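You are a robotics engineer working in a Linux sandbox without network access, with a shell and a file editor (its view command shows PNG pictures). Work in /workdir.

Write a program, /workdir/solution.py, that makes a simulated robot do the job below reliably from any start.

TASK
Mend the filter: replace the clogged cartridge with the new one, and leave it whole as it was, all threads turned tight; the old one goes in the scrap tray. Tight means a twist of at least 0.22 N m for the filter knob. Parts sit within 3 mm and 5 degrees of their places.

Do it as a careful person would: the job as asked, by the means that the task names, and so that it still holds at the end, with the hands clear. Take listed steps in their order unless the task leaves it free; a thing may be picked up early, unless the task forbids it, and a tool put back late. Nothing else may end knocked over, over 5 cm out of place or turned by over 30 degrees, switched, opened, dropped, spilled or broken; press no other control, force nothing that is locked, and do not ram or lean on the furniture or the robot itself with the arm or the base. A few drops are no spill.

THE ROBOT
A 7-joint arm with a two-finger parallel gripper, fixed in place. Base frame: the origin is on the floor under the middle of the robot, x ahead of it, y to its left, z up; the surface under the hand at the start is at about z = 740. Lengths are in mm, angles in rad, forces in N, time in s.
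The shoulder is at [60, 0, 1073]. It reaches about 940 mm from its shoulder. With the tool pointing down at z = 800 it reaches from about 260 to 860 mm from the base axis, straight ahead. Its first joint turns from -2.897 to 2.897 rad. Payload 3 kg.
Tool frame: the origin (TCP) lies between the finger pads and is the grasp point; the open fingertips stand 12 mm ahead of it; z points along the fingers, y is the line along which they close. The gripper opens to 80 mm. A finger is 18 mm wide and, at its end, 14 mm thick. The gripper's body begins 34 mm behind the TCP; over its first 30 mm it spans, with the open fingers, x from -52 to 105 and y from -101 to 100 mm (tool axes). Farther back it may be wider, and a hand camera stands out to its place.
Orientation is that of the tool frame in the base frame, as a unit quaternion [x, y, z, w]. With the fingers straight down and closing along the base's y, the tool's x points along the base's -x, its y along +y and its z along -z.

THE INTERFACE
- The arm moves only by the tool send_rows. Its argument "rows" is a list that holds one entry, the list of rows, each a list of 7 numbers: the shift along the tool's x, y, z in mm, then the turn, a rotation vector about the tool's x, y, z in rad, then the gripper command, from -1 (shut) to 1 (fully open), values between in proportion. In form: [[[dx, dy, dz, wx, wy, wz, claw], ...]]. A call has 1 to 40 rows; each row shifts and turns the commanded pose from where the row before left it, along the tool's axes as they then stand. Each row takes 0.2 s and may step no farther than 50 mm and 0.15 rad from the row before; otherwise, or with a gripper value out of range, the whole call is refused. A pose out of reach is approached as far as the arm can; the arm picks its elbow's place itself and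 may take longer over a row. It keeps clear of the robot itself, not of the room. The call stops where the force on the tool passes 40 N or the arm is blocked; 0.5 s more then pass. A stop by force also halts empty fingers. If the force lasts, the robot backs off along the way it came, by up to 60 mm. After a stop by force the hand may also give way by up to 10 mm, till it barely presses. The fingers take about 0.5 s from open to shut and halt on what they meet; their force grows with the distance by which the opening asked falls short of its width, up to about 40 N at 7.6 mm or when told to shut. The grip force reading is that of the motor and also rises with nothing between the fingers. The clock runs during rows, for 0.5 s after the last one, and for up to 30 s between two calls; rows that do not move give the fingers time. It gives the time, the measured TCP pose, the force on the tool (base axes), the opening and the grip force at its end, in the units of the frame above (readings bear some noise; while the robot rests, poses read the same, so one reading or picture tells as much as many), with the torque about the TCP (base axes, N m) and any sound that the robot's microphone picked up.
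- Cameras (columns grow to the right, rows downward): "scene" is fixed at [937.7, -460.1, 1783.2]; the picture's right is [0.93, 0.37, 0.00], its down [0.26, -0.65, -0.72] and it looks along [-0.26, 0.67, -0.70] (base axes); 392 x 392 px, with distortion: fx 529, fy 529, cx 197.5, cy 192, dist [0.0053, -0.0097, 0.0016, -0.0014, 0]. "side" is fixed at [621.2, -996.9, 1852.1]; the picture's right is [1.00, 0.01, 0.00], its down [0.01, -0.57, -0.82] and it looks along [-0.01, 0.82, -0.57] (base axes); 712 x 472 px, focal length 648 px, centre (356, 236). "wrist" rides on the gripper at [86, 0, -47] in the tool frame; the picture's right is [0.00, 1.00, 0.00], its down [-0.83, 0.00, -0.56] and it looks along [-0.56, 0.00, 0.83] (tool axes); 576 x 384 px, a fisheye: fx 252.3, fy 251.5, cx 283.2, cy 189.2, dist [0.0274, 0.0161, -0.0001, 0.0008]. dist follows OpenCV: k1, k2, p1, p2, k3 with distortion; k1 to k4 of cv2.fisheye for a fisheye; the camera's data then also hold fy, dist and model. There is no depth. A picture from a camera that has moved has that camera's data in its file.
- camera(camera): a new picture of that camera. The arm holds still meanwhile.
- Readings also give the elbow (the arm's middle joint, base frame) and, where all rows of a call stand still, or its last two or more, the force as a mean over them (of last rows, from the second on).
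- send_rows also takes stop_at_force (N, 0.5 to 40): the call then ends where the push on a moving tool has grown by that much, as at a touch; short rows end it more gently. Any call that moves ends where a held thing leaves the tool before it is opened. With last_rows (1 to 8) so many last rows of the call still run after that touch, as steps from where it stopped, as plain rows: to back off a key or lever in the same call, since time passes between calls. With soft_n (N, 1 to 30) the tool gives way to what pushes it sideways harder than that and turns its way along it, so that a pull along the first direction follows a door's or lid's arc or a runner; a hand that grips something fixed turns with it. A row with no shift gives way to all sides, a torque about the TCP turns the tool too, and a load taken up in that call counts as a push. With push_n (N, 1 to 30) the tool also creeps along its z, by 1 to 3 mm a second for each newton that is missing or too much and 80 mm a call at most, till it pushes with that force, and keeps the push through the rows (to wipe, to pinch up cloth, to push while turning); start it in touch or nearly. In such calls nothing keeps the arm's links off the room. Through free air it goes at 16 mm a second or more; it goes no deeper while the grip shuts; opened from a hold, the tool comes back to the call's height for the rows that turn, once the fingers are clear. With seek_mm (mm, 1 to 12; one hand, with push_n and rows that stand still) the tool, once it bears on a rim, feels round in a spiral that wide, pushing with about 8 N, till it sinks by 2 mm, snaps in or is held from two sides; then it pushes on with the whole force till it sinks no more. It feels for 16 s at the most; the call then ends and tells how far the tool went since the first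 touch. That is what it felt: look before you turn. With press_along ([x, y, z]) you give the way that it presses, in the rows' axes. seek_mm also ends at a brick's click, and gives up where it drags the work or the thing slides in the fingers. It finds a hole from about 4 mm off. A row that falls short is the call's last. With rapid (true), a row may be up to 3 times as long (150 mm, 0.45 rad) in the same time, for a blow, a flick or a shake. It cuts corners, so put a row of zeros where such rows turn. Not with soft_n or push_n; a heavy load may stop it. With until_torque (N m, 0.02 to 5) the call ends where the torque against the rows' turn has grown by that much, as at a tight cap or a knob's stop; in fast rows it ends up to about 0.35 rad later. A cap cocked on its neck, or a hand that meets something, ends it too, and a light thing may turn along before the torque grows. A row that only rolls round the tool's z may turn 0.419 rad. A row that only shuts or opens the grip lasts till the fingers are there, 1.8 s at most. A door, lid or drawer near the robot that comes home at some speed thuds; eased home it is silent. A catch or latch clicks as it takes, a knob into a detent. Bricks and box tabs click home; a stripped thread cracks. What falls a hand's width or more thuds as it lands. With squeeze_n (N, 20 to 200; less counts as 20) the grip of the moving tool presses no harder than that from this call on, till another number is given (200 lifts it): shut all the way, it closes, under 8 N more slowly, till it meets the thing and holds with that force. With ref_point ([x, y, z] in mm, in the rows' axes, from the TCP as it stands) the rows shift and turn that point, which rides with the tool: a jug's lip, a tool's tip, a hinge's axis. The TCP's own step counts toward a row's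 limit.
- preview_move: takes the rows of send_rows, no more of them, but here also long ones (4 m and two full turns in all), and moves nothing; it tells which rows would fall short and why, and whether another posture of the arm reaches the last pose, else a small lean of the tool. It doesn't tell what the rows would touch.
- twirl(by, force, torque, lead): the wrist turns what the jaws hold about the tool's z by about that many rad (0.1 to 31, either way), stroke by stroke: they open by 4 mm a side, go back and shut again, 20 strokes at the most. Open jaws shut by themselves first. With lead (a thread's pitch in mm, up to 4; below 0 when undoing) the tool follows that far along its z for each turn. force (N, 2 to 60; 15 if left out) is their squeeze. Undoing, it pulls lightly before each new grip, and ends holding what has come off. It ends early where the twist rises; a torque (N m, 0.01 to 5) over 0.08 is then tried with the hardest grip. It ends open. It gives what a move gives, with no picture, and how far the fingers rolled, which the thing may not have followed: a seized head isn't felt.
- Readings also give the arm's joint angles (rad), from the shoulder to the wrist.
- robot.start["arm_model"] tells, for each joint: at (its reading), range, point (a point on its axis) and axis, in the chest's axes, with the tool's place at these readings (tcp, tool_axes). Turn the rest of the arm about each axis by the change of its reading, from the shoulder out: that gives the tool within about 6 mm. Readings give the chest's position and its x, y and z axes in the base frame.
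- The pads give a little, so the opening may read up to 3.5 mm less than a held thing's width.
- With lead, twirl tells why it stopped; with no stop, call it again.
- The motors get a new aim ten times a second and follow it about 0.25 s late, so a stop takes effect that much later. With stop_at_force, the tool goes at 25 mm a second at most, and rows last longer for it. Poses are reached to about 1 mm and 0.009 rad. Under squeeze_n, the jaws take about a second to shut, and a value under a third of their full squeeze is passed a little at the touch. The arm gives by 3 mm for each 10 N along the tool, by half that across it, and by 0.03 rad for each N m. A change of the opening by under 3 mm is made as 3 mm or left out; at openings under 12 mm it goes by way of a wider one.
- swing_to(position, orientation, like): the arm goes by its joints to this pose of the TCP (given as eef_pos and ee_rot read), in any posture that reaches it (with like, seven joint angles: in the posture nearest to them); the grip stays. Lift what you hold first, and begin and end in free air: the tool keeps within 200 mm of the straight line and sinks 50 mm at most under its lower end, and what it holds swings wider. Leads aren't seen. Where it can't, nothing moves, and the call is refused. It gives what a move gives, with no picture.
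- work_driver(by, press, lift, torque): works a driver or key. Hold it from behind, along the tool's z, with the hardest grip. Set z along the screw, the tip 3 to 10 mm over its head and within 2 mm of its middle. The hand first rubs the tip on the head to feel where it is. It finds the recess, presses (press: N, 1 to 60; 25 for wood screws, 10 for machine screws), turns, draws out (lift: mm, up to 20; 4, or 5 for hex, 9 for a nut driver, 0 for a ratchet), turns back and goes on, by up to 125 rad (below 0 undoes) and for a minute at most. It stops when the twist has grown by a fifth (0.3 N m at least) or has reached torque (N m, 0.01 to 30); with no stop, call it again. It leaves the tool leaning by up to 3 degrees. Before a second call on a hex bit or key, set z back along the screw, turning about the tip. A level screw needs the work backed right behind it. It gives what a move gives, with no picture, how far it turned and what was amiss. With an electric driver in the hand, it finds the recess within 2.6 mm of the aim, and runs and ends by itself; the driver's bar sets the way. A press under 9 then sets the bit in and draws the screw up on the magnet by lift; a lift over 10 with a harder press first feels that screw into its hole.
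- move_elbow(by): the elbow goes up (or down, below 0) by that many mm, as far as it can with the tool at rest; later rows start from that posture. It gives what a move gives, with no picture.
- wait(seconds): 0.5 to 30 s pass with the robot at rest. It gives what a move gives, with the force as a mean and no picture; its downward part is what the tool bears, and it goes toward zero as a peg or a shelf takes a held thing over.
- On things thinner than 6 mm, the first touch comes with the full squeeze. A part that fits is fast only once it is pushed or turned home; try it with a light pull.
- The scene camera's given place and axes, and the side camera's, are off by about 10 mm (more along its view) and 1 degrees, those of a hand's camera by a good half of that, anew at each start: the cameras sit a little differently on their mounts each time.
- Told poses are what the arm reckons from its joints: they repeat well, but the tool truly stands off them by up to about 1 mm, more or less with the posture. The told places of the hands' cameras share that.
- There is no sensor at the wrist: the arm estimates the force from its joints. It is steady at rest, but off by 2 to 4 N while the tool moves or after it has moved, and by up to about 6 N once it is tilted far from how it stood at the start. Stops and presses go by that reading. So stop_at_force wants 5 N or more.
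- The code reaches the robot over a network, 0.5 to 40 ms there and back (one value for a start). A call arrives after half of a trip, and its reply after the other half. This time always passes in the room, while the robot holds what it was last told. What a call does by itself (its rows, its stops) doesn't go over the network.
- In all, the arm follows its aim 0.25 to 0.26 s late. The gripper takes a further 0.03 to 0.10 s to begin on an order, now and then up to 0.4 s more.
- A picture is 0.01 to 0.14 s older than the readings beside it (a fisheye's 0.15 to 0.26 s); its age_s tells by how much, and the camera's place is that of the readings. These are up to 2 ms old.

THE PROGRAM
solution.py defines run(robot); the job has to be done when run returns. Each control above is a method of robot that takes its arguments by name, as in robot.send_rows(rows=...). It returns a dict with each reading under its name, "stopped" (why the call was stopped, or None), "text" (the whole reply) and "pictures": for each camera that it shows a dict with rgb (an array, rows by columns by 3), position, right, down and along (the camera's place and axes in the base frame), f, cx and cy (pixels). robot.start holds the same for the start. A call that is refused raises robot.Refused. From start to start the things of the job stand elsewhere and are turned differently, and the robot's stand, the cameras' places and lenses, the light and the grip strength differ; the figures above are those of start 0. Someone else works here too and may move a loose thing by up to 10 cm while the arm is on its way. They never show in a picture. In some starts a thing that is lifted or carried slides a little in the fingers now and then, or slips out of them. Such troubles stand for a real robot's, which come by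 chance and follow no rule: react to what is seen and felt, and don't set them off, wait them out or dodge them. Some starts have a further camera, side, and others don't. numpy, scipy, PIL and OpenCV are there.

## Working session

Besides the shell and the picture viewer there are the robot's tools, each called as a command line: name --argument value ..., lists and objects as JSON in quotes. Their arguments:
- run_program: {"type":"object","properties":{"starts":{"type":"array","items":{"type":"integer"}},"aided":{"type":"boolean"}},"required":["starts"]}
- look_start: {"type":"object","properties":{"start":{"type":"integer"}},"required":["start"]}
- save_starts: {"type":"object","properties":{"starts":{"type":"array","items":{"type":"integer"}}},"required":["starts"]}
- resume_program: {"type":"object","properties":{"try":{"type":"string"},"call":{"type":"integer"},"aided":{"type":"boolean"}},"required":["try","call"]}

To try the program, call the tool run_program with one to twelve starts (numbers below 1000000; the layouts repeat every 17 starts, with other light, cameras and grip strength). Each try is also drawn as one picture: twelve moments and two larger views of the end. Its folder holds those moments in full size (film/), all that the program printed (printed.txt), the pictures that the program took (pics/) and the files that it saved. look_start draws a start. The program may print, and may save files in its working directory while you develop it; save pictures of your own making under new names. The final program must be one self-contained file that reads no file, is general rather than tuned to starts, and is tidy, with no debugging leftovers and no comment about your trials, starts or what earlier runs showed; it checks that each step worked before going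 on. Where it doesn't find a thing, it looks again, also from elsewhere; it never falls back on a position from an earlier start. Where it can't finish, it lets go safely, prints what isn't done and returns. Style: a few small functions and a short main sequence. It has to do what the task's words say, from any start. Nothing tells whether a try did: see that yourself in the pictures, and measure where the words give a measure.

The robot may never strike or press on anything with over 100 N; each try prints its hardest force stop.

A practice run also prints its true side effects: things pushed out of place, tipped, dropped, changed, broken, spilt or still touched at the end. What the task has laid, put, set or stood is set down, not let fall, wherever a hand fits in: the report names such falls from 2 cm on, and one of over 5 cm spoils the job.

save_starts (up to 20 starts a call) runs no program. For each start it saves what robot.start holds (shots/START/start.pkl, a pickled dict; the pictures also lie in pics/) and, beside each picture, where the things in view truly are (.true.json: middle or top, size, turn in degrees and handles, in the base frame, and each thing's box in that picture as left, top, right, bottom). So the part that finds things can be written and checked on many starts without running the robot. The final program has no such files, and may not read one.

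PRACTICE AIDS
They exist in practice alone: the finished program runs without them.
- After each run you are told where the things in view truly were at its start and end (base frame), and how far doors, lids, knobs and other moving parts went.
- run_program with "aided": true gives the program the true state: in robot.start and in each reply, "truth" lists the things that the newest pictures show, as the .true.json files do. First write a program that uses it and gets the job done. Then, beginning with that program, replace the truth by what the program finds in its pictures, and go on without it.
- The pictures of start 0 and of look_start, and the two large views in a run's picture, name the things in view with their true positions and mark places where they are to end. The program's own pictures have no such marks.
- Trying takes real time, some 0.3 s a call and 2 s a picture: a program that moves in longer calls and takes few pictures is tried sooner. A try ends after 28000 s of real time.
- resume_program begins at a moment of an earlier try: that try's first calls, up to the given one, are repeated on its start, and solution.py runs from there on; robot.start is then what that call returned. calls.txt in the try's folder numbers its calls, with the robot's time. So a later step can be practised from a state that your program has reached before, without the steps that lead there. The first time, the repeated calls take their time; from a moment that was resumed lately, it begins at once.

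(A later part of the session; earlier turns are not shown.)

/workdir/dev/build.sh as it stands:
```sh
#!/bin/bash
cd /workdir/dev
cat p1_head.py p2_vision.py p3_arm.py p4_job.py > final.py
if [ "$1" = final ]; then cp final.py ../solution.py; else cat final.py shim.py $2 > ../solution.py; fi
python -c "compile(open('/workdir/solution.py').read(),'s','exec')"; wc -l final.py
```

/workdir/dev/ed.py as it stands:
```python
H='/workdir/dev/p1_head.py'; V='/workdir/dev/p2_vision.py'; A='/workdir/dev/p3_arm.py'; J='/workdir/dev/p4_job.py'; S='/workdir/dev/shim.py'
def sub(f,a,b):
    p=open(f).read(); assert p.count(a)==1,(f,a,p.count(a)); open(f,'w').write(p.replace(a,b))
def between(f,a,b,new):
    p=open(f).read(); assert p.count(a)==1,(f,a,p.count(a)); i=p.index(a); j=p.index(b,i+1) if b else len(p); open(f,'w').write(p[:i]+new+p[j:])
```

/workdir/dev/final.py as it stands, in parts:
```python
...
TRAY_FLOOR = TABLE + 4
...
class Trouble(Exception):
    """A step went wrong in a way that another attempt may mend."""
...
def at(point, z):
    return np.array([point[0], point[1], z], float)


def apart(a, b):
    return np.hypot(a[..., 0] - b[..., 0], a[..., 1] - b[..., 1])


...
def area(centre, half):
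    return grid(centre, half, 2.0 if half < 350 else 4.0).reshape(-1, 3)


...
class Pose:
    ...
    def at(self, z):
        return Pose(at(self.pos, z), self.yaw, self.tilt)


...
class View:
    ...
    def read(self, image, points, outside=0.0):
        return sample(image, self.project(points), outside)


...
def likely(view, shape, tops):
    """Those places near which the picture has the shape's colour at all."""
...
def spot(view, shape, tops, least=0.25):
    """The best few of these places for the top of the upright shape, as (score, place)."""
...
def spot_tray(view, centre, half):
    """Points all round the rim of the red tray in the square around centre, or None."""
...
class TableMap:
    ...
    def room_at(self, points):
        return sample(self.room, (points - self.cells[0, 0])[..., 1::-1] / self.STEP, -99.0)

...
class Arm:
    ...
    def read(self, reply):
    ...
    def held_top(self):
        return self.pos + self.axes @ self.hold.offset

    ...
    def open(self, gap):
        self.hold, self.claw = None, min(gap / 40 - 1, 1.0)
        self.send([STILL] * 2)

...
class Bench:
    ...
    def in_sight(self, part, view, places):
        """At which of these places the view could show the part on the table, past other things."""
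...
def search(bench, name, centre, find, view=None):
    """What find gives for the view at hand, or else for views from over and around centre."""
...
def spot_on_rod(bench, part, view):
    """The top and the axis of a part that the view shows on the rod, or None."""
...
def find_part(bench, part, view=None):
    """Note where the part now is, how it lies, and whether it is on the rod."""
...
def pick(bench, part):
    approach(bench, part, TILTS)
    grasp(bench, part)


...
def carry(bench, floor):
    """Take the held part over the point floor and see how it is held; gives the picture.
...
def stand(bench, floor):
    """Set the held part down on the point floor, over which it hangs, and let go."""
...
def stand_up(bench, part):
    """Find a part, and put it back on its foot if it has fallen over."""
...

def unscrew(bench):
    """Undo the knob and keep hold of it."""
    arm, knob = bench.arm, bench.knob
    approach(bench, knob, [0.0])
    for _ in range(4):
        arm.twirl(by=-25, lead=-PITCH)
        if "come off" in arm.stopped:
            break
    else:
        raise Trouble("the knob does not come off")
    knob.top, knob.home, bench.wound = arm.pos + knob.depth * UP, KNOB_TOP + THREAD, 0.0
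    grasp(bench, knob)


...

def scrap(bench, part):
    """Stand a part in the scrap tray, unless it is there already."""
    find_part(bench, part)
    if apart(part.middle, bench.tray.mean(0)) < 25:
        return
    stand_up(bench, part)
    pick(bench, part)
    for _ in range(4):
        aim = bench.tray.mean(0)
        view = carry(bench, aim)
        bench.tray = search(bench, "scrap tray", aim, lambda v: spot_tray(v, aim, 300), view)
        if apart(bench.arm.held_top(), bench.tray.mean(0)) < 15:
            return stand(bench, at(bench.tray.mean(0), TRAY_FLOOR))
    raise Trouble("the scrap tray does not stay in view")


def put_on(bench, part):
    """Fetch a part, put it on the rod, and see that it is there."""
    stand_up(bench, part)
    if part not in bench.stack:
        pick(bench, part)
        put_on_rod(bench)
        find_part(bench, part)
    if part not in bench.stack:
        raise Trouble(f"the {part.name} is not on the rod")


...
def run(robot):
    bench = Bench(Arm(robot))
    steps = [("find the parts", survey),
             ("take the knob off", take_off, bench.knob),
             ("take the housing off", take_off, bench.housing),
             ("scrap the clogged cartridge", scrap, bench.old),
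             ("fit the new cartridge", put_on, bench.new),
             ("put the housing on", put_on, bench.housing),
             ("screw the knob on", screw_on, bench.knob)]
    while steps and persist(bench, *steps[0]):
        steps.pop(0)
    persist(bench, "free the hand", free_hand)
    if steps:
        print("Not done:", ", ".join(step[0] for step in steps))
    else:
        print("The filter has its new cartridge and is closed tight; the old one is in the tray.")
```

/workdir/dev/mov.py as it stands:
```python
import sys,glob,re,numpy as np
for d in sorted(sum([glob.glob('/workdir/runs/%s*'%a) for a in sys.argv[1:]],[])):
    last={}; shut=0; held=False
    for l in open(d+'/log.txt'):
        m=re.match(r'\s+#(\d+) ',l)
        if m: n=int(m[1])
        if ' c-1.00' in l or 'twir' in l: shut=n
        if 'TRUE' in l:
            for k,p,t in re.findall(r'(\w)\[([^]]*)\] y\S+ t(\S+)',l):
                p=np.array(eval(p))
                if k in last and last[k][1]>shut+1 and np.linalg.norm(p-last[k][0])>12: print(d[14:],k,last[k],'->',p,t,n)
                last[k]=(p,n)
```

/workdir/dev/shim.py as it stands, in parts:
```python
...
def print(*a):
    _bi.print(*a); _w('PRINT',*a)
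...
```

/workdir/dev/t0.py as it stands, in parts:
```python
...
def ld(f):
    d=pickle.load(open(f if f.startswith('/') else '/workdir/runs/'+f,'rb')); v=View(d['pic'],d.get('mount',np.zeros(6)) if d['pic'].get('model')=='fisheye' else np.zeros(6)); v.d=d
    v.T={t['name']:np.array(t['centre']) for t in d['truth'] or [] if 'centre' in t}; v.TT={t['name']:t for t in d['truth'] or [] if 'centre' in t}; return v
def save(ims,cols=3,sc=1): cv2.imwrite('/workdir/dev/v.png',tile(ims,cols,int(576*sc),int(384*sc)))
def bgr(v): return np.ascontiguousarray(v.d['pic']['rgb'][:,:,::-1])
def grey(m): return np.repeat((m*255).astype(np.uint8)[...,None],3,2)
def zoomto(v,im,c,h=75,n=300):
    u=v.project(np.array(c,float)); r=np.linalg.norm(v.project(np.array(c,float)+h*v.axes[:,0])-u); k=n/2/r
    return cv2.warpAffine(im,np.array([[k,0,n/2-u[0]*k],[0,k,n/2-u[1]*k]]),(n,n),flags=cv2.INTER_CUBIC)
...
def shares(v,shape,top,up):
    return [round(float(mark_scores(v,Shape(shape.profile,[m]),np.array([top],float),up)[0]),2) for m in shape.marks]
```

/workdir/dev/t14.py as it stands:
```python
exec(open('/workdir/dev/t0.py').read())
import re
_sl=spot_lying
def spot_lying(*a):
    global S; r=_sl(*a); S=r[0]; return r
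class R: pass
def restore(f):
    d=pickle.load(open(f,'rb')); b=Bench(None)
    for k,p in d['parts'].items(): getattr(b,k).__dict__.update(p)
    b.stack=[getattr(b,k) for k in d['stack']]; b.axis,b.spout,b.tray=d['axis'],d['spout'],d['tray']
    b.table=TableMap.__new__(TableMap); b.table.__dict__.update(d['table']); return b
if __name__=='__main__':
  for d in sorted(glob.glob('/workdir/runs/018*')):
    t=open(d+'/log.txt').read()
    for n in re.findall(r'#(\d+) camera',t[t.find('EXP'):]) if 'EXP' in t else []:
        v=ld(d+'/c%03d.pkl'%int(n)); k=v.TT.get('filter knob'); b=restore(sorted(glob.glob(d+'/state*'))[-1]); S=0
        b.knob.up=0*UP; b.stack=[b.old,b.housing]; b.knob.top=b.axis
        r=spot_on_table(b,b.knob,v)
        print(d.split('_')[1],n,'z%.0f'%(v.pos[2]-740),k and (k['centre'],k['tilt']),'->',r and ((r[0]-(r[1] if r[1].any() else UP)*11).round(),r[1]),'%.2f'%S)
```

resume_program --try "023_start1111" --call 176

```text
start 1111: the program ran to its end; ended at 752 s after 47 calls; force stops 0; side effects: wf knob is still touched; picture: runs/025_start1111/film.png
truly, at the start (base frame, mm): cartridge middle [741.0, 55.0, 789.0], turned 23.0 degrees; clear filter housing middle [774.0, 230.0, 818.0], turned -45.0 degrees; filter knob middle [774.0, 230.0, 883.0], turned -45.0 degrees; clogged cartridge middle [774.0, 230.0, 813.0], turned -45.0 degrees; scrap tray top [596.0, 343.0, 744.0], turned -16.0 degrees; scrap tray middle [596.0, 343.0, 752.0], turned -16.0 degrees
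truly, at the end (base frame, mm): cartridge middle [775.0, 229.0, 813.0], turned 27.0 degrees; clear filter housing middle [775.0, 230.0, 818.0], turned -45.0 degrees; filter knob middle [775.0, 229.0, 883.0], turned -14.0 degrees; clogged cartridge middle [600.0, 347.0, 793.0], turned -40.0 degrees; scrap tray top [596.0, 343.0, 744.0], turned -16.0 degrees; filter base middle [782.0, 224.0, 813.0], turned -45.0 degrees; scrap tray middle [596.0, 343.0, 752.0], turned -16.0 degrees; filter leaflet middle [1032.0, 374.0, 873.0], turned -45.0 degrees; torch canister middle [976.0, 14.0, 775.0], turned -45.0 degrees; syrup caddy leaflet middle [793.0, 616.0, 873.0], turned 135.0 degrees; torch basket middle [1036.0, -53.0, 775.0], turned -45.0 degrees
base 0.16 [-3.4, -1.8, 13.3]
0.16 -0.28 -0.36 -0.36 -0.31 -0.20 -0.31 -0.32 -0.19 -0.20 -0.27 -0.17 -0.16 -0.20 -0.15 -0.13 -0.08 -0.12 -0.01 -0.12 0.02 -0.01 0.05 0.05 -0.01 -0.04 0.01 0.02 0.06 0.00 0.02 0.01 -0.03 -0.12 -0.11 -0.04 -0.05 -0.08 -0.05 -0.09 0.01 -0.03 -0.08 -0.04 -0.08
```

resume_program --try "023_start202" --call 200

```text
start 202: the program ran to its end; ended at 823 s after 47 calls; force stops 0; side effects: wf knob is still touched; picture: runs/026_start202/film.png
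truly, at the start (base frame, mm): cartridge middle [870.0, 131.0, 789.0], turned 92.0 degrees; clear filter housing middle [774.0, 230.0, 818.0], turned -45.0 degrees; filter knob middle [774.0, 230.0, 883.0], turned -45.0 degrees; clogged cartridge middle [774.0, 230.0, 813.0], turned -45.0 degrees; scrap tray top [556.0, 360.0, 744.0], turned -51.0 degrees
truly, at the end (base frame, mm): cartridge middle [773.0, 235.0, 813.0], turned 92.0 degrees; clear filter housing middle [774.0, 235.0, 818.0], turned -44.0 degrees; filter knob middle [773.0, 234.0, 883.0], turned -18.0 degrees; clogged cartridge middle [553.0, 364.0, 793.0], turned -36.0 degrees; scrap tray top [556.0, 360.0, 744.0], turned -51.0 degrees; filter base middle [781.0, 229.0, 813.0], turned -43.0 degrees; scrap tray middle [556.0, 360.0, 752.0], turned -51.0 degrees; filter leaflet middle [1031.0, 374.0, 873.0], turned -45.0 degrees; torch canister middle [976.0, 14.0, 775.0], turned -45.0 degrees; syrup caddy leaflet middle [793.0, 616.0, 873.0], turned 135.0 degrees; torch basket middle [1036.0, -53.0, 775.0], turned -45.0 degrees
base 0.3 [-0.3, -3.5, 13.8]
-0.26 -0.07 -0.22 -0.28 -0.33 -0.20 -0.29 -0.14 -0.25 -0.23 -0.16 -0.22 -0.07 -0.14 -0.12 -0.03 0.06 0.09 0.01 -0.06 -0.19 -0.12 0.10 0.16 0.02 0.14 0.23 0.19 0.13 -0.01 -0.13 0.10 0.29 0.26 -0.03 0.00 0.00 0.07 0.01 0.23 0.17 0.23 0.26 0.17 0.10
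```

resume_program --try "023_start707" --call 184

```text
start 707: the program ran to its end; ended at 765 s after 47 calls; force stops 0; side effects: wf knob is still touched; picture: runs/027_start707/film.png
truly, at the start (base frame, mm): cartridge middle [866.0, 98.0, 789.0], turned -3.0 degrees; clear filter housing middle [704.0, 230.0, 818.0], turned -45.0 degrees; filter knob middle [704.0, 230.0, 883.0], turned -45.0 degrees; clogged cartridge middle [704.0, 230.0, 813.0], turned -45.0 degrees; scrap tray top [579.0, 478.0, 744.0], turned -72.0 degrees
truly, at the end (base frame, mm): cartridge middle [704.0, 228.0, 813.0], turned -15.0 degrees; clear filter housing middle [703.0, 229.0, 818.0], turned -47.0 degrees; filter knob middle [704.0, 229.0, 883.0], turned -24.0 degrees; clogged cartridge middle [574.0, 479.0, 793.0], turned -23.0 degrees; scrap tray top [579.0, 478.0, 744.0], turned -72.0 degrees; filter base middle [711.0, 224.0, 813.0], turned -46.0 degrees; filter leaflet middle [961.0, 374.0, 873.0], turned -45.0 degrees; scrap tray middle [579.0, 478.0, 752.0], turned -72.0 degrees; torch canister middle [905.0, 14.0, 775.0], turned -45.0 degrees; syrup caddy leaflet middle [722.0, 616.0, 873.0], turned 135.0 degrees; torch basket middle [965.0, -53.0, 775.0], turned -45.0 degrees
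base -0.01 [-3.0, -3.2, 12.5]
-0.36 -0.42 -0.32 -0.43 -0.26 -0.34 -0.22 -0.24 -0.25 -0.20 -0.19 -0.33 -0.13 -0.05 0.03 0.00 0.00 0.00 0.11 0.13 0.00 -0.11 0.05 -0.05 -0.05 -0.10 0.01 -0.07 -0.06 -0.04 -0.02 0.02 0.07 0.06 0.05 0.07 0.10 0.09 0.07 0.07 -0.02 0.00 -0.02 0.04 0.09
```

```bash
cd /workdir/dev && python - <<'E'
from ed import *
between(J,'def scrap(bench, part):','def put_on(bench','''def in_tray(bench, part):
    find_part(bench, part)
    return apart(part.middle, bench.tray.mean(0)) < 35


def scrap(bench, part):
    """Stand a part in the scrap tray, unless it is there already, and see that it is there."""
    if in_tray(bench, part):
        return
    stand_up(bench, part)
    pick(bench, part)
    put_in_tray(bench)
    if not in_tray(bench, part):
        raise Trouble(f"the {part.name} is not in the tray")


''')
sub(J,'''def unscrew(bench):''','''def put_in_tray(bench):
    """Stand the held part in the middle of the scrap tray."""
    for _ in range(4):
        aim = bench.tray.mean(0)
        view = carry(bench, aim)
        bench.tray = search(bench, "scrap tray", aim, lambda v: spot_tray(v, aim, 300), view)
        if apart(bench.arm.held_top(), bench.tray.mean(0)) < 15:
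            return stand(bench, at(bench.tray.mean(0), TRAY_FLOOR))
    raise Trouble("the scrap tray does not stay in view")


def unscrew(bench):''')
sub(J,'''             ("screw the knob on", screw_on, bench.knob)]''','''             ("screw the knob on", screw_on, bench.knob),
             ("see that the clogged cartridge is still in the tray", scrap, bench.old)]''')
E
./build.sh dev; awk 'length>100{print FILENAME": "FNR": "length}' p?_*.py; python mov.py 023 2>&1 | tail -20
```

```text
1351 final.py
023_start1010 H (array([604., 159., 794.]), 110) -> [652. 142. 794.] 0 114
```

run_program --starts '[5001,5002,5003,5004,5005,5006,5007,5008,5009,5010,5011,5012]' --aided true

```text
start 5001: the program ran to its end; ended at 864 s after 250 calls; force stops 0; side effects: none; picture: runs/028_start5001/film.png
truly, at the start (base frame, mm): cartridge middle [902.0, 17.0, 789.0], turned -39.0 degrees; clear filter housing middle [774.0, 159.0, 818.0], turned -45.0 degrees; filter knob middle [774.0, 159.0, 883.0], turned -45.0 degrees; clogged cartridge middle [774.0, 159.0, 813.0], turned -45.0 degrees; scrap tray top [586.0, 429.0, 744.0], turned -77.0 degrees; scrap tray middle [586.0, 429.0, 752.0], turned -77.0 degrees
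truly, at the end (base frame, mm): cartridge middle [773.0, 159.0, 813.0], turned -58.0 degrees; clear filter housing middle [774.0, 159.0, 818.0], turned -16.0 degrees; filter knob middle [774.0, 159.0, 883.0], turned -63.0 degrees; clogged cartridge middle [581.0, 433.0, 793.0], turned -39.0 degrees; scrap tray top [586.0, 429.0, 744.0], turned -77.0 degrees; scrap tray middle [586.0, 429.0, 752.0], turned -77.0 degrees; syrup caddy leaflet middle [793.0, 545.0, 873.0], turned 135.0 degrees; syrup pump middle [820.0, 749.0, 819.0], turned 135.0 degrees; filter base middle [781.0, 154.0, 813.0], turned -45.0 degrees
Trying to fit the new cartridge: the new cartridge slipped out of the fingers
Trying to fit the new cartridge: the new cartridge slipped out of the fingers
Trying to put the housing on: the housing slipped out of the fingers
The filter has its new cartridge and is closed tight; the old one is in the tray.

start 5002: the program ran to its end; ended at 709 s after 189 calls; force stops 0; side effects: none; picture: runs/028_start5002/film.png
truly, at the start (base frame, mm): cartridge middle [861.0, 262.0, 789.0], turned -105.0 degrees; clear filter housing middle [704.0, 300.0, 818.0], turned -45.0 degrees; filter knob middle [704.0, 300.0, 883.0], turned -45.0 degrees; clogged cartridge middle [704.0, 300.0, 813.0], turned -45.0 degrees; scrap tray top [478.0, 460.0, 744.0], turned -65.0 degrees; scrap tray middle [478.0, 460.0, 752.0], turned -65.0 degrees
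truly, at the end (base frame, mm): cartridge middle [703.0, 299.0, 813.0], turned -110.0 degrees; clear filter housing middle [704.0, 300.0, 818.0], turned -47.0 degrees; filter knob middle [703.0, 300.0, 883.0], turned -65.0 degrees; clogged cartridge middle [476.0, 467.0, 793.0], turned -42.0 degrees; scrap tray top [478.0, 460.0, 744.0], turned -65.0 degrees; scrap tray middle [478.0, 460.0, 752.0], turned -65.0 degrees; filter base middle [711.0, 294.0, 813.0], turned -46.0 degrees; syrup caddy leaflet middle [722.0, 687.0, 873.0], turned 135.0 degrees
The filter has its new cartridge and is closed tight; the old one is in the tray.

start 5003: the program ran to its end; ended at 734 s after 196 calls; force stops 0; side effects: none; picture: runs/028_start5003/film.png
truly, at the start (base frame, mm): cartridge middle [817.0, 85.0, 789.0], turned -148.0 degrees; clear filter housing middle [739.0, 265.0, 818.0], turned -45.0 degrees; filter knob middle [739.0, 265.0, 883.0], turned -45.0 degrees; clogged cartridge middle [739.0, 265.0, 813.0], turned -45.0 degrees; scrap tray top [491.0, 385.0, 744.0], turned -29.0 degrees
truly, at the end (base frame, mm): cartridge middle [739.0, 265.0, 813.0], turned -144.0 degrees; clear filter housing middle [739.0, 266.0, 818.0], turned -47.0 degrees; filter knob middle [738.0, 265.0, 883.0], turned -82.0 degrees; clogged cartridge middle [494.0, 390.0, 793.0], turned -47.0 degrees; scrap tray top [491.0, 385.0, 744.0], turned -29.0 degrees; scrap tray middle [491.0, 385.0, 752.0], turned -29.0 degrees; filter base middle [746.0, 260.0, 813.0], turned -46.0 degrees; syrup caddy leaflet middle [758.0, 651.0, 873.0], turned 135.0 degrees
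The filter has its new cartridge and is closed tight; the old one is in the tray.

start 5004: the program ran to its end; ended at 779 s after 221 calls; force stops 0; side effects: none; picture: runs/028_start5004/film.png
truly, at the start (base frame, mm): cartridge middle [741.0, 55.0, 789.0], turned 23.0 degrees; clear filter housing middle [774.0, 230.0, 818.0], turned -45.0 degrees; filter knob middle [774.0, 230.0, 883.0], turned -45.0 degrees; clogged cartridge middle [774.0, 230.0, 813.0], turned -45.0 degrees; scrap tray top [596.0, 343.0, 744.0], turned -16.0 degrees
truly, at the end (base frame, mm): cartridge middle [775.0, 230.0, 813.0], turned 25.0 degrees; clear filter housing middle [775.0, 230.0, 818.0], turned -48.0 degrees; filter knob middle [774.0, 230.0, 883.0], turned -76.0 degrees; clogged cartridge middle [600.0, 348.0, 793.0], turned -44.0 degrees; scrap tray top [596.0, 343.0, 744.0], turned -16.0 degrees; scrap tray middle [596.0, 343.0, 752.0], turned -16.0 degrees; filter base middle [782.0, 225.0, 813.0], turned -46.0 degrees; syrup caddy leaflet middle [793.0, 616.0, 873.0], turned 135.0 degrees
Trying to take the housing off: the housing slipped out of the fingers
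Trying to take the housing off: the housing slipped out of the fingers
The filter has its new cartridge and is closed tight; the old one is in the tray.

start 5005: the program ran to its end; ended at 741 s after 197 calls; force stops 0; side effects: none; picture: runs/028_start5005/film.png
truly, at the start (base frame, mm): cartridge middle [782.0, 172.0, 789.0], turned -85.0 degrees; clear filter housing middle [704.0, 301.0, 818.0], turned -45.0 degrees; filter knob middle [704.0, 301.0, 883.0], turned -45.0 degrees; clogged cartridge middle [704.0, 301.0, 813.0], turned -45.0 degrees; scrap tray top [555.0, 544.0, 744.0], turned -35.0 degrees; filter base middle [711.0, 295.0, 813.0], turned -45.0 degrees
truly, at the end (base frame, mm): cartridge middle [704.0, 301.0, 813.0], turned -83.0 degrees; clear filter housing middle [703.0, 301.0, 818.0], turned -43.0 degrees; filter knob middle [703.0, 301.0, 883.0], turned -69.0 degrees; clogged cartridge middle [559.0, 549.0, 793.0], turned -43.0 degrees; scrap tray top [555.0, 544.0, 744.0], turned -35.0 degrees; scrap tray middle [555.0, 544.0, 752.0], turned -35.0 degrees; syrup caddy leaflet middle [722.0, 687.0, 873.0], turned 135.0 degrees; filter base middle [711.0, 296.0, 813.0], turned -45.0 degrees; syrup pump middle [750.0, 891.0, 819.0], turned 135.0 degrees
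The filter has its new cartridge and is closed tight; the old one is in the tray.

start 5006: the program ran to its end; ended at 709 s after 188 calls; force stops 0; side effects: none; picture: runs/028_start5006/film.png
truly, at the start (base frame, mm): cartridge middle [914.0, 79.0, 789.0], turned -120.0 degrees; clear filter housing middle [810.0, 194.0, 818.0], turned -45.0 degrees; filter knob middle [810.0, 194.0, 883.0], turned -45.0 degrees; clogged cartridge middle [810.0, 194.0, 813.0], turned -45.0 degrees; scrap tray top [653.0, 317.0, 744.0], turned -34.0 degrees
truly, at the end (base frame, mm): cartridge middle [811.0, 194.0, 813.0], turned -120.0 degrees; clear filter housing middle [811.0, 195.0, 818.0], turned -48.0 degrees; filter knob middle [810.0, 194.0, 883.0], turned -78.0 degrees; clogged cartridge middle [652.0, 325.0, 793.0], turned -41.0 degrees; scrap tray top [653.0, 317.0, 744.0], turned -34.0 degrees; scrap tray middle [653.0, 317.0, 752.0], turned -34.0 degrees; filter base middle [818.0, 189.0, 813.0], turned -47.0 degrees; syrup caddy leaflet middle [828.0, 581.0, 873.0], turned 135.0 degrees
The filter has its new cartridge and is closed tight; the old one is in the tray.

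start 5007: the program ran to its end; ended at 805 s after 229 calls; force stops 0; side effects: none; picture: runs/028_start5007/film.png
truly, at the start (base frame, mm): cartridge middle [491.0, 289.0, 789.0], turned -33.0 degrees; clear filter housing middle [633.0, 300.0, 818.0], turned -45.0 degrees; filter knob middle [633.0, 300.0, 883.0], turned -45.0 degrees; clogged cartridge middle [633.0, 300.0, 813.0], turned -45.0 degrees; scrap tray top [423.0, 449.0, 744.0], turned -65.0 degrees; scrap tray middle [423.0, 449.0, 752.0], turned -65.0 degrees; filter base middle [641.0, 295.0, 813.0], turned -45.0 degrees
truly, at the end (base frame, mm): cartridge middle [632.0, 298.0, 813.0], turned -33.0 degrees; clear filter housing middle [632.0, 298.0, 818.0], turned -48.0 degrees; filter knob middle [632.0, 298.0, 883.0], turned -122.0 degrees; clogged cartridge middle [425.0, 453.0, 793.0], turned -42.0 degrees; scrap tray top [423.0, 449.0, 744.0], turned -65.0 degrees; scrap tray middle [423.0, 449.0, 752.0], turned -65.0 degrees; filter base middle [639.0, 293.0, 813.0], turned -48.0 degrees; syrup caddy leaflet middle [652.0, 687.0, 873.0], turned 135.0 degrees
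Trying to screw the knob on: there is no room for the hand with the knob
The filter has its new cartridge and is closed tight; the old one is in the tray.

start 5008: the program ran to its end; ended at 695 s after 182 calls; force stops 0; side effects: none; picture: runs/028_start5008/film.png
truly, at the start (base frame, mm): cartridge middle [866.0, 98.0, 789.0], turned -3.0 degrees; clear filter housing middle [704.0, 230.0, 818.0], turned -45.0 degrees; filter knob middle [704.0, 230.0, 883.0], turned -45.0 degrees; clogged cartridge middle [704.0, 230.0, 813.0], turned -45.0 degrees; scrap tray top [579.0, 478.0, 744.0], turned -72.0 degrees
truly, at the end (base frame, mm): cartridge middle [704.0, 229.0, 813.0], turned -1.0 degrees; clear filter housing middle [704.0, 229.0, 818.0], turned -44.0 degrees; filter knob middle [703.0, 229.0, 883.0], turned -131.0 degrees; clogged cartridge middle [578.0, 481.0, 793.0], turned -22.0 degrees; scrap tray top [579.0, 478.0, 744.0], turned -72.0 degrees; scrap tray middle [579.0, 478.0, 752.0], turned -72.0 degrees; syrup caddy leaflet middle [722.0, 616.0, 873.0], turned 135.0 degrees; filter base middle [711.0, 224.0, 813.0], turned -44.0 degrees; syrup pump middle [750.0, 820.0, 819.0], turned 135.0 degrees
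The filter has its new cartridge and is closed tight; the old one is in the tray.

start 5009: the program ran to its end; ended at 739 s after 203 calls; force stops 0; side effects: none; picture: runs/028_start5009/film.png
truly, at the start (base frame, mm): cartridge middle [663.0, 149.0, 789.0], turned 57.0 degrees; clear filter housing middle [633.0, 300.0, 818.0], turned -45.0 degrees; filter knob middle [633.0, 300.0, 883.0], turned -45.0 degrees; clogged cartridge middle [633.0, 300.0, 813.0], turned -45.0 degrees; scrap tray top [509.0, 506.0, 744.0], turned -38.0 degrees; filter base middle [641.0, 295.0, 813.0], turned -45.0 degrees
truly, at the end (base frame, mm): cartridge middle [633.0, 299.0, 813.0], turned 59.0 degrees; clear filter housing middle [632.0, 299.0, 818.0], turned -48.0 degrees; filter knob middle [632.0, 299.0, 883.0], turned -43.0 degrees; clogged cartridge middle [512.0, 509.0, 793.0], turned -44.0 degrees; scrap tray top [509.0, 506.0, 744.0], turned -38.0 degrees; scrap tray middle [509.0, 506.0, 752.0], turned -38.0 degrees; syrup caddy leaflet middle [652.0, 687.0, 873.0], turned 135.0 degrees; filter base middle [639.0, 293.0, 813.0], turned -47.0 degrees; filter leaflet middle [890.0, 444.0, 873.0], turned -45.0 degrees; syrup pump middle [679.0, 891.0, 819.0], turned 135.0 degrees
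The filter has its new cartridge and is closed tight; the old one is in the tray.

start 5010: the program ran to its end; ended at 724 s after 198 calls; force stops 0; side effects: none; picture: runs/028_start5010/film.png
truly, at the start (base frame, mm): cartridge middle [654.0, 269.0, 789.0], turned -110.0 degrees; clear filter housing middle [527.0, 407.0, 818.0], turned -45.0 degrees; filter knob middle [527.0, 407.0, 883.0], turned -45.0 degrees; clogged cartridge middle [527.0, 407.0, 813.0], turned -45.0 degrees; scrap tray top [299.0, 520.0, 744.0], turned -31.0 degrees
truly, at the end (base frame, mm): cartridge middle [527.0, 406.0, 813.0], turned -104.0 degrees; clear filter housing middle [526.0, 407.0, 818.0], turned -45.0 degrees; filter knob middle [527.0, 406.0, 883.0], turned -63.0 degrees; clogged cartridge middle [303.0, 522.0, 793.0], turned -41.0 degrees; scrap tray top [299.0, 520.0, 744.0], turned -31.0 degrees; scrap tray middle [299.0, 520.0, 752.0], turned -31.0 degrees; filter base middle [534.0, 401.0, 813.0], turned -45.0 degrees; syrup caddy leaflet middle [545.0, 793.0, 873.0], turned 135.0 degrees
The filter has its new cartridge and is closed tight; the old one is in the tray.

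start 5011: the program ran to its end; ended at 744 s after 206 calls; force stops 0; side effects: none; picture: runs/028_start5011/film.png
truly, at the start (base frame, mm): cartridge middle [745.0, 26.0, 789.0], turned 167.0 degrees; clear filter housing middle [739.0, 265.0, 818.0], turned -45.0 degrees; filter knob middle [739.0, 265.0, 883.0], turned -45.0 degrees; clogged cartridge middle [739.0, 265.0, 813.0], turned -45.0 degrees; scrap tray top [500.0, 340.0, 744.0], turned -38.0 degrees; scrap tray middle [500.0, 340.0, 752.0], turned -38.0 degrees
truly, at the end (base frame, mm): cartridge middle [739.0, 264.0, 813.0], turned 166.0 degrees; clear filter housing middle [740.0, 265.0, 818.0], turned -47.0 degrees; filter knob middle [739.0, 265.0, 883.0], turned -58.0 degrees; clogged cartridge middle [499.0, 348.0, 793.0], turned -38.0 degrees; scrap tray top [500.0, 340.0, 744.0], turned -38.0 degrees; scrap tray middle [500.0, 340.0, 752.0], turned -38.0 degrees; filter base middle [747.0, 260.0, 813.0], turned -46.0 degrees; syrup caddy leaflet middle [758.0, 651.0, 873.0], turned 135.0 degrees
Trying to screw the knob on: there is no room for the hand with the knob
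The filter has its new cartridge and is closed tight; the old one is in the tray.

start 5012: the program ran to its end; ended at 715 s after 185 calls; force stops 0; side effects: none; picture: runs/028_start5012/film.png
truly, at the start (base frame, mm): cartridge middle [550.0, 683.0, 789.0], turned -31.0 degrees; clear filter housing middle [385.0, 610.0, 818.0], turned 0.0 degrees; filter knob middle [385.0, 610.0, 883.0], turned 0.0 degrees; clogged cartridge middle [385.0, 610.0, 813.0], turned 0.0 degrees; scrap tray top [99.0, 563.0, 744.0], turned -23.0 degrees
truly, at the end (base frame, mm): cartridge middle [384.0, 610.0, 813.0], turned -24.0 degrees; clear filter housing middle [385.0, 611.0, 818.0], turned -1.0 degrees; filter knob middle [385.0, 610.0, 883.0], turned -33.0 degrees; clogged cartridge middle [101.0, 566.0, 793.0], turned 4.0 degrees; scrap tray top [99.0, 563.0, 744.0], turned -23.0 degrees; scrap tray middle [99.0, 563.0, 752.0], turned -23.0 degrees; filter base middle [394.0, 612.0, 813.0], turned -1.0 degrees; syrup caddy leaflet middle [125.0, 896.0, 873.0], turned -180.0 degrees
The filter has its new cartridge and is closed tight; the old one is in the tray.
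```

```bash
cd /workdir/dev && python sum.py 028 | grep -v "tak-knob" | cut -c1-200; for s in 5007 5011; do awk '/>> screw_on/{p=1} p' ../runs/028_start$s/log.txt | grep -v "send\|spot_tray" | cut -c1-200 | head -42; echo; done
```

```text
028_start5001 real 816 s, cpu 14 twists [0.18, 0.33, 0.26, 0.36, 0.55]
   #98 send 40r [ -67.3  -69.1 -165.3] c-1.00  t374.5 [899.9, 18.2, 872.5] F [1.4, 1.1, -1.1] Tz 0.04 gap 23.8 STOP stopped in row 4: the held thing left the tool
  PRINT Trying to fit the new cartridge: the new cartridge slipped out of the fingers
   #112 send 40r [ -58.5  -59.6 -192.9] c-1.00  t412.0 [877.9, 42.5, 946.6] F [-0.6, -0.1, -2.0] Tz -0.11 gap 23.4 STOP stopped in row 15: the held thing left the tool heard: thud
  PRINT Trying to fit the new cartridge: the new cartridge slipped out of the fingers
   >> make_room . new cartridge
   #164 send 39r [ -37.1  165.8 -161. ] c-1.00  t532.9 [752.0, 58.8, 887.9] F [0.7, 0.8, -0.6] Tz 0.07 gap 29.0 STOP stopped in row 14: the held thing left the tool
  PRINT Trying to put the housing on: the housing slipped out of the fingers
   seek put-knob STOP stopped in row 4: it sank and bears again, or is held from two sides the tool went since the first touch: [-0.2, -0.7, -6.4]
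028_start5002 real 756 s, cpu 9 twists [0.29, 0.37, 0.34, 0.6]
   seek put-knob STOP stopped in row 4: it sank and bears again, or is held from two sides the tool went since the first touch: [-1.2, -0.8, 0.2]
028_start5003 real 823 s, cpu 9 twists [0.09, 0.22, 0.37, 0.29, 0.36, 0.58]
028_start5004 real 805 s, cpu 11 twists [0.14, 0.17, 0.41, 0.48]
   #60 send 40r [  28.1 -118.2  -82.1] c-1.00  t292.4 [773.3, 230.0, 915.1] F [-2.3, -2.9, -2.5] Tz -0.02 gap 30.4 STOP stopped in row 4: the held thing left the tool
  PRINT Trying to take the housing off: the housing slipped out of the fingers
   #74 send 40r [  49.3 -113.5  -81.8] c-1.00  t314.2 [774.2, 229.5, 927.2] F [0.9, 0.8, -2.3] Tz -0.08 gap 40.2 STOP stopped in row 5: the held thing left the tool
  PRINT Trying to take the housing off: the housing slipped out of the fingers
   >> make_room . housing
   seek put-knob STOP stopped in row 4: it sank and bears again, or is held from two sides the tool went since the first touch: [-0.6, -0.3, -6.3]
028_start5005 real 796 s, cpu 10 twists [0.14, -0.01, 0.41, 0.56]
028_start5006 real 705 s, cpu 9 twists [0.24, 0.12, 0.53, 0.67]
028_start5007 real 839 s, cpu 13 twists [0.28, 0.37, 0.29, 0.46, 0.48]
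   seek put-hous STOP stopped in row 4: it sank and bears again, or is held from two sides the tool went since the first touch: [-1.5, -1.2, -3.3]
  PRINT Trying to screw the knob on: there is no room for the hand with the knob
   >> right_knob . knob
028_start5008 real 693 s, cpu 9 twists [0.47, 0.36]
028_start5009 real 815 s, cpu 9 twists [0.06, 0.22, 0.24, 0.28, 0.27, 0.63]
028_start5010 real 731 s, cpu 9 twists [0.31, 0.32, 0.14, 0.3, 0.31, 0.58]
028_start5011 real 730 s, cpu 11 twists [0.29, 0.45, 0.44]
  PRINT Trying to screw the knob on: there is no room for the hand with the knob
   >> right_knob . knob
028_start5012 real 763 s, cpu 9 twists [0.11, 0.18, 0.38, 0.46]
>> screw_on . knob
>> put_on . knob
  #140 camera wrist
     TRUE N[632.0, 301.0, 813.0] y-30.0 t0 H[633.0, 300.0, 818.0] y-45.0 t0 K[669.0, 131.0, 751.0] y-99.0 t0 O[425.0, 453.0, 793.0] y-42.0 t0
   = spot_on_table . knob . -> ([872.82  85.25 762.  ],[0. 0. 1.]) 
   = choose . knob . -> (Pose([872.8  85.3 756. ] yaw-az -40 tilt 25),Hold(knob [-2.5  0.  -5.4] tilt 25 turn 0)) 
  #145 camera wrist
     TRUE N[632.0, 301.0, 813.0] y-30.0 t0 H[633.0, 300.0, 818.0] y-45.0 t0 K[669.0, 131.0, 751.0] y-99.0 t0 O[425.0, 453.0, 793.0] y-42.0 t0
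   = spot_on_table . knob . -> None 
  #148 camera wrist
     TRUE N[632.0, 301.0, 813.0] y-30.0 t0 H[633.0, 300.0, 818.0] y-45.0 t0 K[669.0, 131.0, 751.0] y-99.0 t0 O[425.0, 453.0, 793.0] y-42.0 t0
   = spot_on_table . knob . -> ([978.     2.02 762.  ],[0. 0. 1.]) 
PRINT Trying to screw the knob on: there is no room for the hand with the knob
>> free_hand .
>> screw_on . knob
>> put_on . knob
  #150 camera wrist
     TRUE N[632.0, 301.0, 813.0] y-30.0 t0 H[633.0, 300.0, 818.0] y-45.0 t0 K[669.0, 131.0, 751.0] y-99.0 t0 O[425.0, 453.0, 793.0] y-42.0 t0
   = spot_dropped_knob . [..] [..] -> None 
   = spot_on_table . knob . -> None 
  #152 camera wrist
     TRUE N[632.0, 301.0, 813.0] y-30.0 t0 H[633.0, 300.0, 818.0] y-45.0 t0 K[669.0, 131.0, 751.0] y-99.0 t0 O[425.0, 453.0, 793.0] y-42.0 t0
   = spot_lying . LYING_KNOB [..] -> (0.6749542423358665,[669.56 130.02 758.5 ],[-0.93 -0.38  0.  ]) 
   = spot_dropped_knob . [..] [..] -> ([669.56 130.02 758.5 ],[-0.93 -0.38  0.  ]) 
   = spot_on_table . knob . -> ([669.56 130.02 758.5 ],[-0.93 -0.38  0.  ]) 
>> look_down_on . knob
  #156 camera wrist
     TRUE N[632.0, 301.0, 813.0] y-30.0 t0 H[633.0, 300.0, 818.0] y-45.0 t0 K[669.0, 131.0, 751.0] y-99.0 t0 O[425.0, 453.0, 793.0] y-42.0 t0
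   = spot_lying . LYING_KNOB [..] -> (0.23405272153059312,[659.89 123.97 758.5 ],[-0.6 -0.8  0. ]) 
   = spot_dropped_knob . [..] [..] -> ([666.77 132.53 762.  ],[0. 0. 0.]) 
   = spot_on_table . knob . -> ([666.77 132.53 762.  ],[0. 0. 0.]) 
  #161 camera wrist
     TRUE N[632.0, 301.0, 813.0] y-30.0 t0 H[633.0, 300.0, 818.0] y-45.0 t0 K[669.0, 131.0, 751.0] y-99.0 t0 O[425.0, 453.0, 793.0] y-42.0 t0
   = spot_lying . LYING_KNOB [..] -> (0.21815355991905877,[661.88 123.64 758.5 ],[-0.05 -1.    0.  ]) 
   = spot_dropped_knob . [..] [..] -> ([666.16 132.11 762.  ],[0. 0. 0.]) 
   = spot_on_table . knob . -> ([666.16 132.11 762.  ],[0. 0. 0.]) 
>> right_knob . knob
   = choose . knob . -> (Pose([666.2 132.1 756. ] yaw-az -40 tilt 0),Hold(knob [-0.  0. -6.] tilt 0 turn 0)) 
   = choose . knob . -> (Pose([666.2 132.1 756. ] yaw-az -40 tilt 0),Hold(knob [-0.  0. -6.] tilt 0 turn 0)) 
  #173 camera wrist
     TRUE N[632.0, 301.0, 813.0] y-30.0 t0 H[633.0, 300.0, 818.0] y-45.0 t0 K[670.0, 132.0, 751.0] y-99.0 t0 O[425.0, 453.0, 793.0] y-42.0 t0 T[423.0, 449.0, 752.0] y-65.0 t0
   = spot_on_table . knob . -> ([668.32 131.54 762.  ],[0. 0. 1.]) 

>> screw_on . knob
>> put_on . knob
  #133 camera wrist
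     TRUE N[739.0, 264.0, 813.0] y167.0 t0 H[740.0, 265.0, 818.0] y-46.0 t0 K[620.0, 141.0, 751.0] y-48.0 t0 O[499.0, 348.0, 793.0] y-38.0 t0
   = spot_on_table . knob . -> ([986.27  57.49 762.  ],[0. 0. 1.]) 
PRINT Trying to screw the knob on: there is no room for the hand with the knob
>> free_hand .
>> screw_on . knob
>> put_on . knob
  #136 camera wrist
     TRUE N[739.0, 264.0, 813.0] y167.0 t0 H[740.0, 265.0, 818.0] y-46.0 t0 K[620.0, 141.0, 751.0] y-48.0 t0 O[499.0, 348.0, 793.0] y-38.0 t0
   = spot_lying . LYING_KNOB [..] -> (0.2472408264875412,[640.19 357.86 758.5 ],[0.38 0.93 0.  ]) 
   = spot_dropped_knob . [..] [..] -> ([626.86 367.84 762.  ],[0. 0. 0.]) 
   = spot_on_table . knob . -> ([626.86 367.84 762.  ],[0. 0. 0.]) 
>> look_down_on . knob
  #140 camera wrist
     TRUE N[739.0, 264.0, 813.0] y167.0 t0 H[740.0, 265.0, 818.0] y-46.0 t0 K[620.0, 141.0, 751.0] y-48.0 t0 O[499.0, 348.0, 793.0] y-38.0 t0 T[500.0, 340.0, 752.0] y-38.0 t0
   = spot_dropped_knob . [..] [..] -> None 
   = spot_on_table . knob . -> None 
  #143 camera wrist
     TRUE N[739.0, 264.0, 813.0] y167.0 t0 H[740.0, 265.0, 818.0] y-46.0 t0 K[620.0, 141.0, 751.0] y-48.0 t0 O[499.0, 348.0, 793.0] y-38.0 t0 T[500.0, 340.0, 752.0] y-38.0 t0
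   = spot_lying . LYING_KNOB [..] -> (0.3290947218921476,[624.88 154.56 758.5 ],[0.77 0.64 0.  ]) 
   = spot_dropped_knob . [..] [..] -> ([618.06 147.   762.  ],[0. 0. 0.]) 
   = spot_on_table . knob . -> ([618.06 147.   762.  ],[0. 0. 0.]) 
  #147 camera wrist
     TRUE N[739.0, 264.0, 813.0] y167.0 t0 H[740.0, 265.0, 818.0] y-46.0 t0 K[620.0, 141.0, 751.0] y-48.0 t0 O[499.0, 348.0, 793.0] y-38.0 t0 T[500.0, 340.0, 752.0] y-38.0 t0
   = spot_lying . LYING_KNOB [..] -> (0.2864020389387473,[612.45 134.13 758.5 ],[-0.49 -0.87  0.  ]) 
   = spot_dropped_knob . [..] [..] -> ([618.31 141.97 762.  ],[0. 0. 0.]) 
   = spot_on_table . knob . -> ([618.31 141.97 762.  ],[0. 0. 0.]) 
>> right_knob . knob
   = choose . knob . -> (Pose([618.3 142.  756. ] yaw-az 0 tilt 0),Hold(knob [-0.  0. -6.] tilt 0 turn 0)) 
   = choose . knob . -> (Pose([618.3 142.  756. ] yaw-az 0 tilt 0),Hold(knob [-0.  0. -6.] tilt 0 turn 0)) 
  #159 camera wrist
     TRUE N[739.0, 264.0, 813.0] y167.0 t0 H[740.0, 265.0, 818.0] y-46.0 t0 K[620.0, 141.0, 751.0] y-48.0 t0 O[499.0, 348.0, 793.0] y-38.0 t0 T[500.0, 340.0, 752.0] y-38.0 t0
   = spot_on_table . knob . -> ([620.11 141.25 762.  ],[0. 0. 1.]) 
>> grasp . knob
>> put_on_rod .
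   = choose . knob . -> (Pose([739.1 265.3 894.2] yaw-az 0 tilt 0)) 
   = low_way . Pose([739.1 265.3 894.2] yaw-az 0 tilt 0) -> 81 81 81 81 81 102 113 116 163 163 177 177 177 177 
  #164 camera wrist
     TRUE N[739.0, 264.0, 813.0] y167.0 t0 H[740.0, 265.0, 818.0] y-46.0 t0 K[739.0, 264.0, 912.0] y-41.0 t0 O[499.0, 348.0, 793.0] y-38.0 t0 T[500.0, 340.0, 752.0] y-38.0 t0
   = check_hold . . -> None offset [ 0.33  0.   -5.8 ] tilt 0.1
```

```bash
cd /workdir/dev && cat > t24.py <<'E'
__name__='x'; exec(open('/workdir/dev/t14.py').read())
ims=[]
for d,n in (('028_start5007',140),('028_start5011',133),('028_start5011',136)):
    v=ld(d+'/c%03d.pkl'%n); st=[f for f in sorted(glob.glob('/workdir/runs/'+d+'/state*')) if int(f[-6:-3])<n][-1]; b=restore(st)
    K=at(v.T['filter knob'],762)
    places = likely(v, KNOB, area(at(v.pos, TABLE + 22), 330)); places=places[b.in_sight(b.knob,v,places)]
    print(d,n,K,b.knob.top,shares(v,KNOB,K,UP))
    for s,r in spot(v,KNOB,places,0.3):
        pose,share=fit(v,KNOB,r,(5,5,0,0,0)); print('  ',round(s,2),r,round(share,2),pose,b.table.room_at(r[None]))
    ims+= [bgr(v),grey(v.colour['black']),cv2.resize(np.hstack([zoomto(v,bgr(v),K,45),zoomto(v,grey(v.colour['black']),K,45)]),(576,384))]
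save(ims,3,0.9)
E
python t24.py
```

```text
028_start5007 140 [669. 131. 762.] [667.  132.1 762.3] [0.81, 1.0, 1.0]
   0.94 [666.1 132.4 762. ] 0.69 [667.6 132.  762.    0.    0. ] [124.2]
   0.79 [874.1  80.4 762. ] 0.78 [872.5  85.  762.    0.    0. ] [-25.6]
   0.7 [460.1 368.4 762. ] 0.21 [471.3 367.8 762.    0.    0. ] [12.7]
   0.64 [492.1 384.4 762. ] 0.26 [491.1 379.1 762.    0.    0. ] [37.2]
028_start5011 133 [620. 141. 762.] [740.6  36.8 763.1] [1.0, 1.0, 1.0]
   1.0 [619.1 142.5 762. ] 0.57 [616.1 142.2 762.    0.    0. ] [119.8]
   0.68 [535.1 366.5 762. ] 0.22 [521.9 379.7 762.    0.    0. ] [144.3]
   0.63 [979.1  50.5 762. ] 0.83 [986.1  57.4 762.    0.    0. ] [-22.3]
   0.43 [ 619.1 -119.5  762. ] 0.24 [ 613.3 -121.7  762.     0.     0. ] [-28.2]
028_start5011 136 [620. 141. 762.] [986.3  57.5 762. ] [0.0, 1.0, 1.0]
   0.84 [1053.   -33.9  762. ] 0.6 [1054.9  -40.2  762.     0.     0. ] [-39.2]
   0.78 [975.   54.1 762. ] 0.76 [971.5  57.5 762.    0.    0. ] [-19.1]
   0.67 [627.  376.1 762. ] 0.24 [616.9 386.5 762.    0.    0. ] [72.9]
   0.49 [949.   54.1 762. ] 0.32 [934.9  51.3 762.    0.    0. ] [-31.4]
```

View /workdir/dev/v.png

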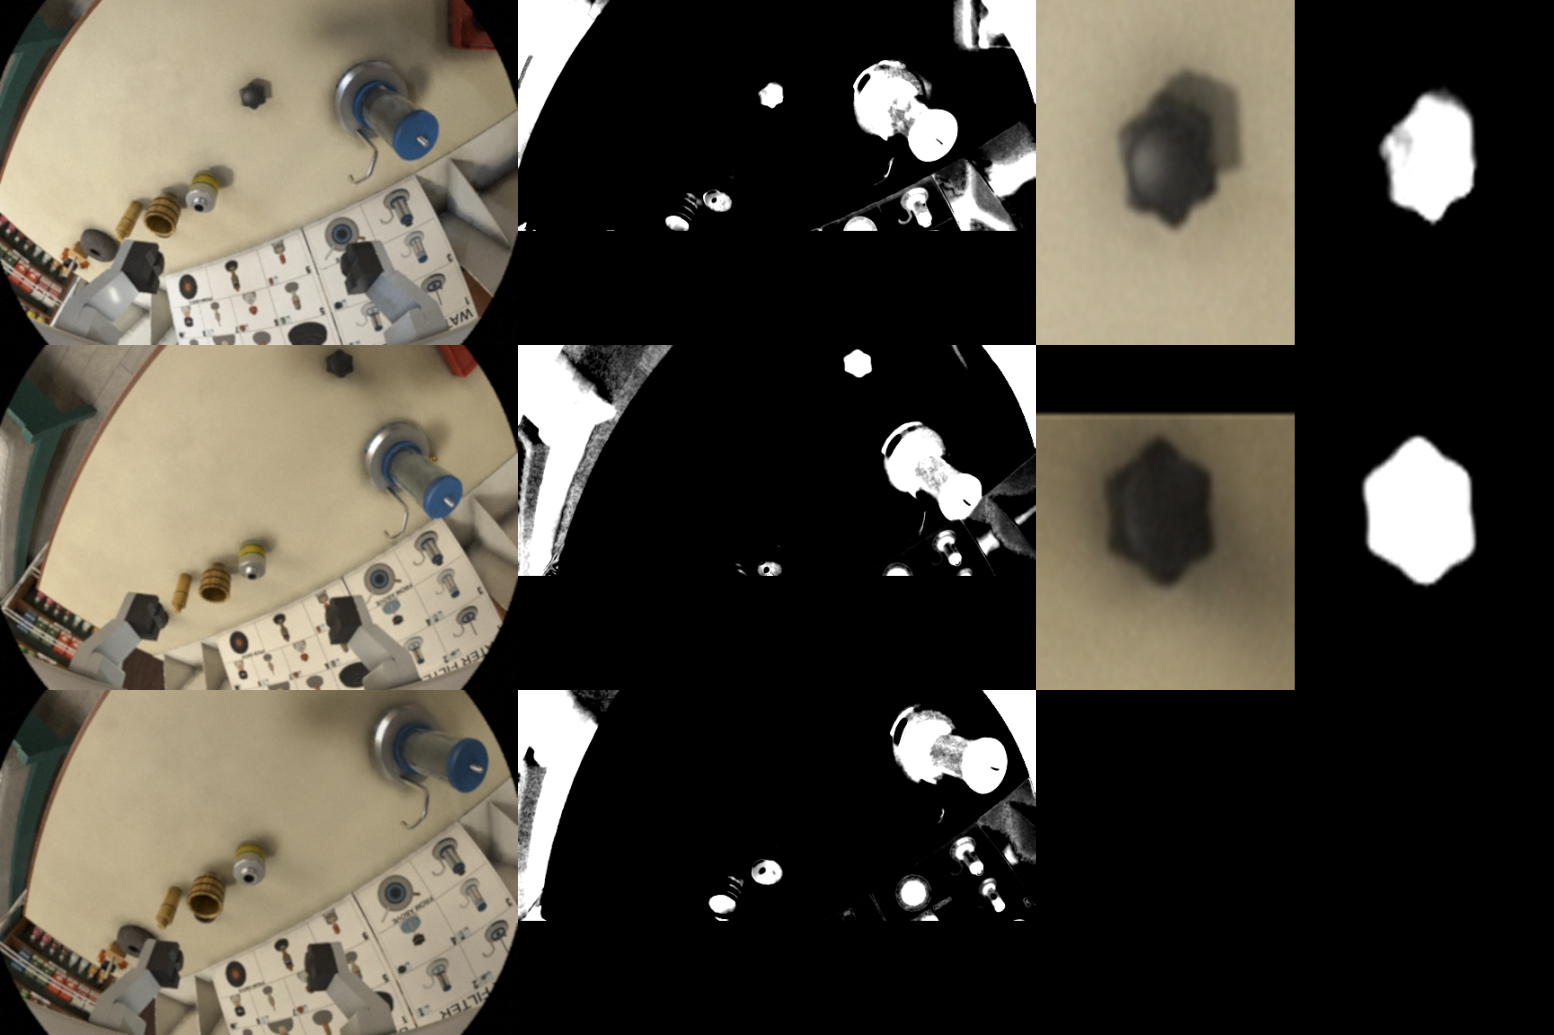

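```bash
cd /workdir/dev && cat > t25.py <<'E'
__name__='x'; exec(open('/workdir/dev/t14.py').read())
R_=[]
for d in sorted(glob.glob('/workdir/runs/02[0-38]*')+glob.glob('/workdir/runs/01[79]*')):
    t=open(d+'/log.txt').read()
    for n in re.findall(r'#(\d+) camera wrist\n +TRUE[^\n]*K\[[^]]*751\.0\] y\S+ t0 [^\n]*\n(?:   = spot_on_rod[^\n]*\n)?   = spot_on_table . knob',t):
        v=ld(d+'/c%03d.pkl'%int(n)); K=at(v.T['filter knob'],762)
        c=spot(v,KNOB,area(K,14),0.3)
        if not c: R_.append((d[14:],n,np.linalg.norm(v.pos-K),0,0,0)); continue
        s,r=c[0]; pose,share=fit(v,KNOB,r,(5,5,0,0,0))
        R_.append((d[14:],n,np.linalg.norm(v.pos-K),s,share,apart(pose,K)))
A=np.array([r[2:] for r in R_]); np.set_printoptions(precision=2)
for nm,m in (('near',A[:,0]<170),('far',A[:,0]>=170)):
    print(nm,m.sum(),'share pct',np.percentile(A[m,2],[0,2,5,10,25,50]),'err',np.percentile(A[m,3],[50,90,99]))
for r in R_:
    if r[4]<0.75 or r[5]>3: print(r[0],r[1],'dist %.0f score %.2f share %.2f err %.1f'%r[2:])
E
python t25.py; grep -n "K\[" ../runs/028_start5011/log.txt | sed 's/.*K\[/K[/' | cut -c1-30 | uniq | head; grep -n "free_spot . knob" ../runs/028_start5011/log.txt
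```

```text
near 75 share pct [0.   0.58 0.65 0.79 0.89 0.96] err [0.8  1.47 2.06]
far 76 share pct [0.   0.63 0.75 0.79 0.84 0.89] err [1.04 2.07 3.37]
019_start27 274 dist 303 score 0.97 share 0.82 err 3.1
019_start27 355 dist 302 score 0.98 share 0.89 err 3.1
020_start2 172 dist 157 score 0.71 share 0.71 err 0.5
020_start4 283 dist 298 score 0.91 share 0.72 err 0.7
022_start2 173 dist 136 score 0.78 share 0.61 err 1.2
022_start2 180 dist 135 score 0.77 share 0.65 err 1.4
022_start2 187 dist 136 score 0.78 share 0.56 err 1.1
022_start2 194 dist 135 score 0.77 share 0.65 err 1.9
028_start5007 140 dist 302 score 0.95 share 0.69 err 1.7
028_start5007 145 dist 140 score 0.00 share 0.00 err 0.0
028_start5007 148 dist 306 score 0.00 share 0.00 err 0.0
028_start5011 133 dist 311 score 1.00 share 0.57 err 4.1
K[739.0, 265.0, 883.0] y-45.0 
K[619.0, 141.0, 816.0] y-48.0 
K[620.0, 141.0, 751.0] y-48.0 
K[739.0, 264.0, 912.0] y-41.0 
K[739.0, 265.0, 889.0] y-41.0 
K[739.0, 265.0, 883.0] y-45.0 
K[739.0, 265.0, 883.0] y-58.0 
66:   = free_spot . knob -> [618.56 140.87 740.  ] 
```

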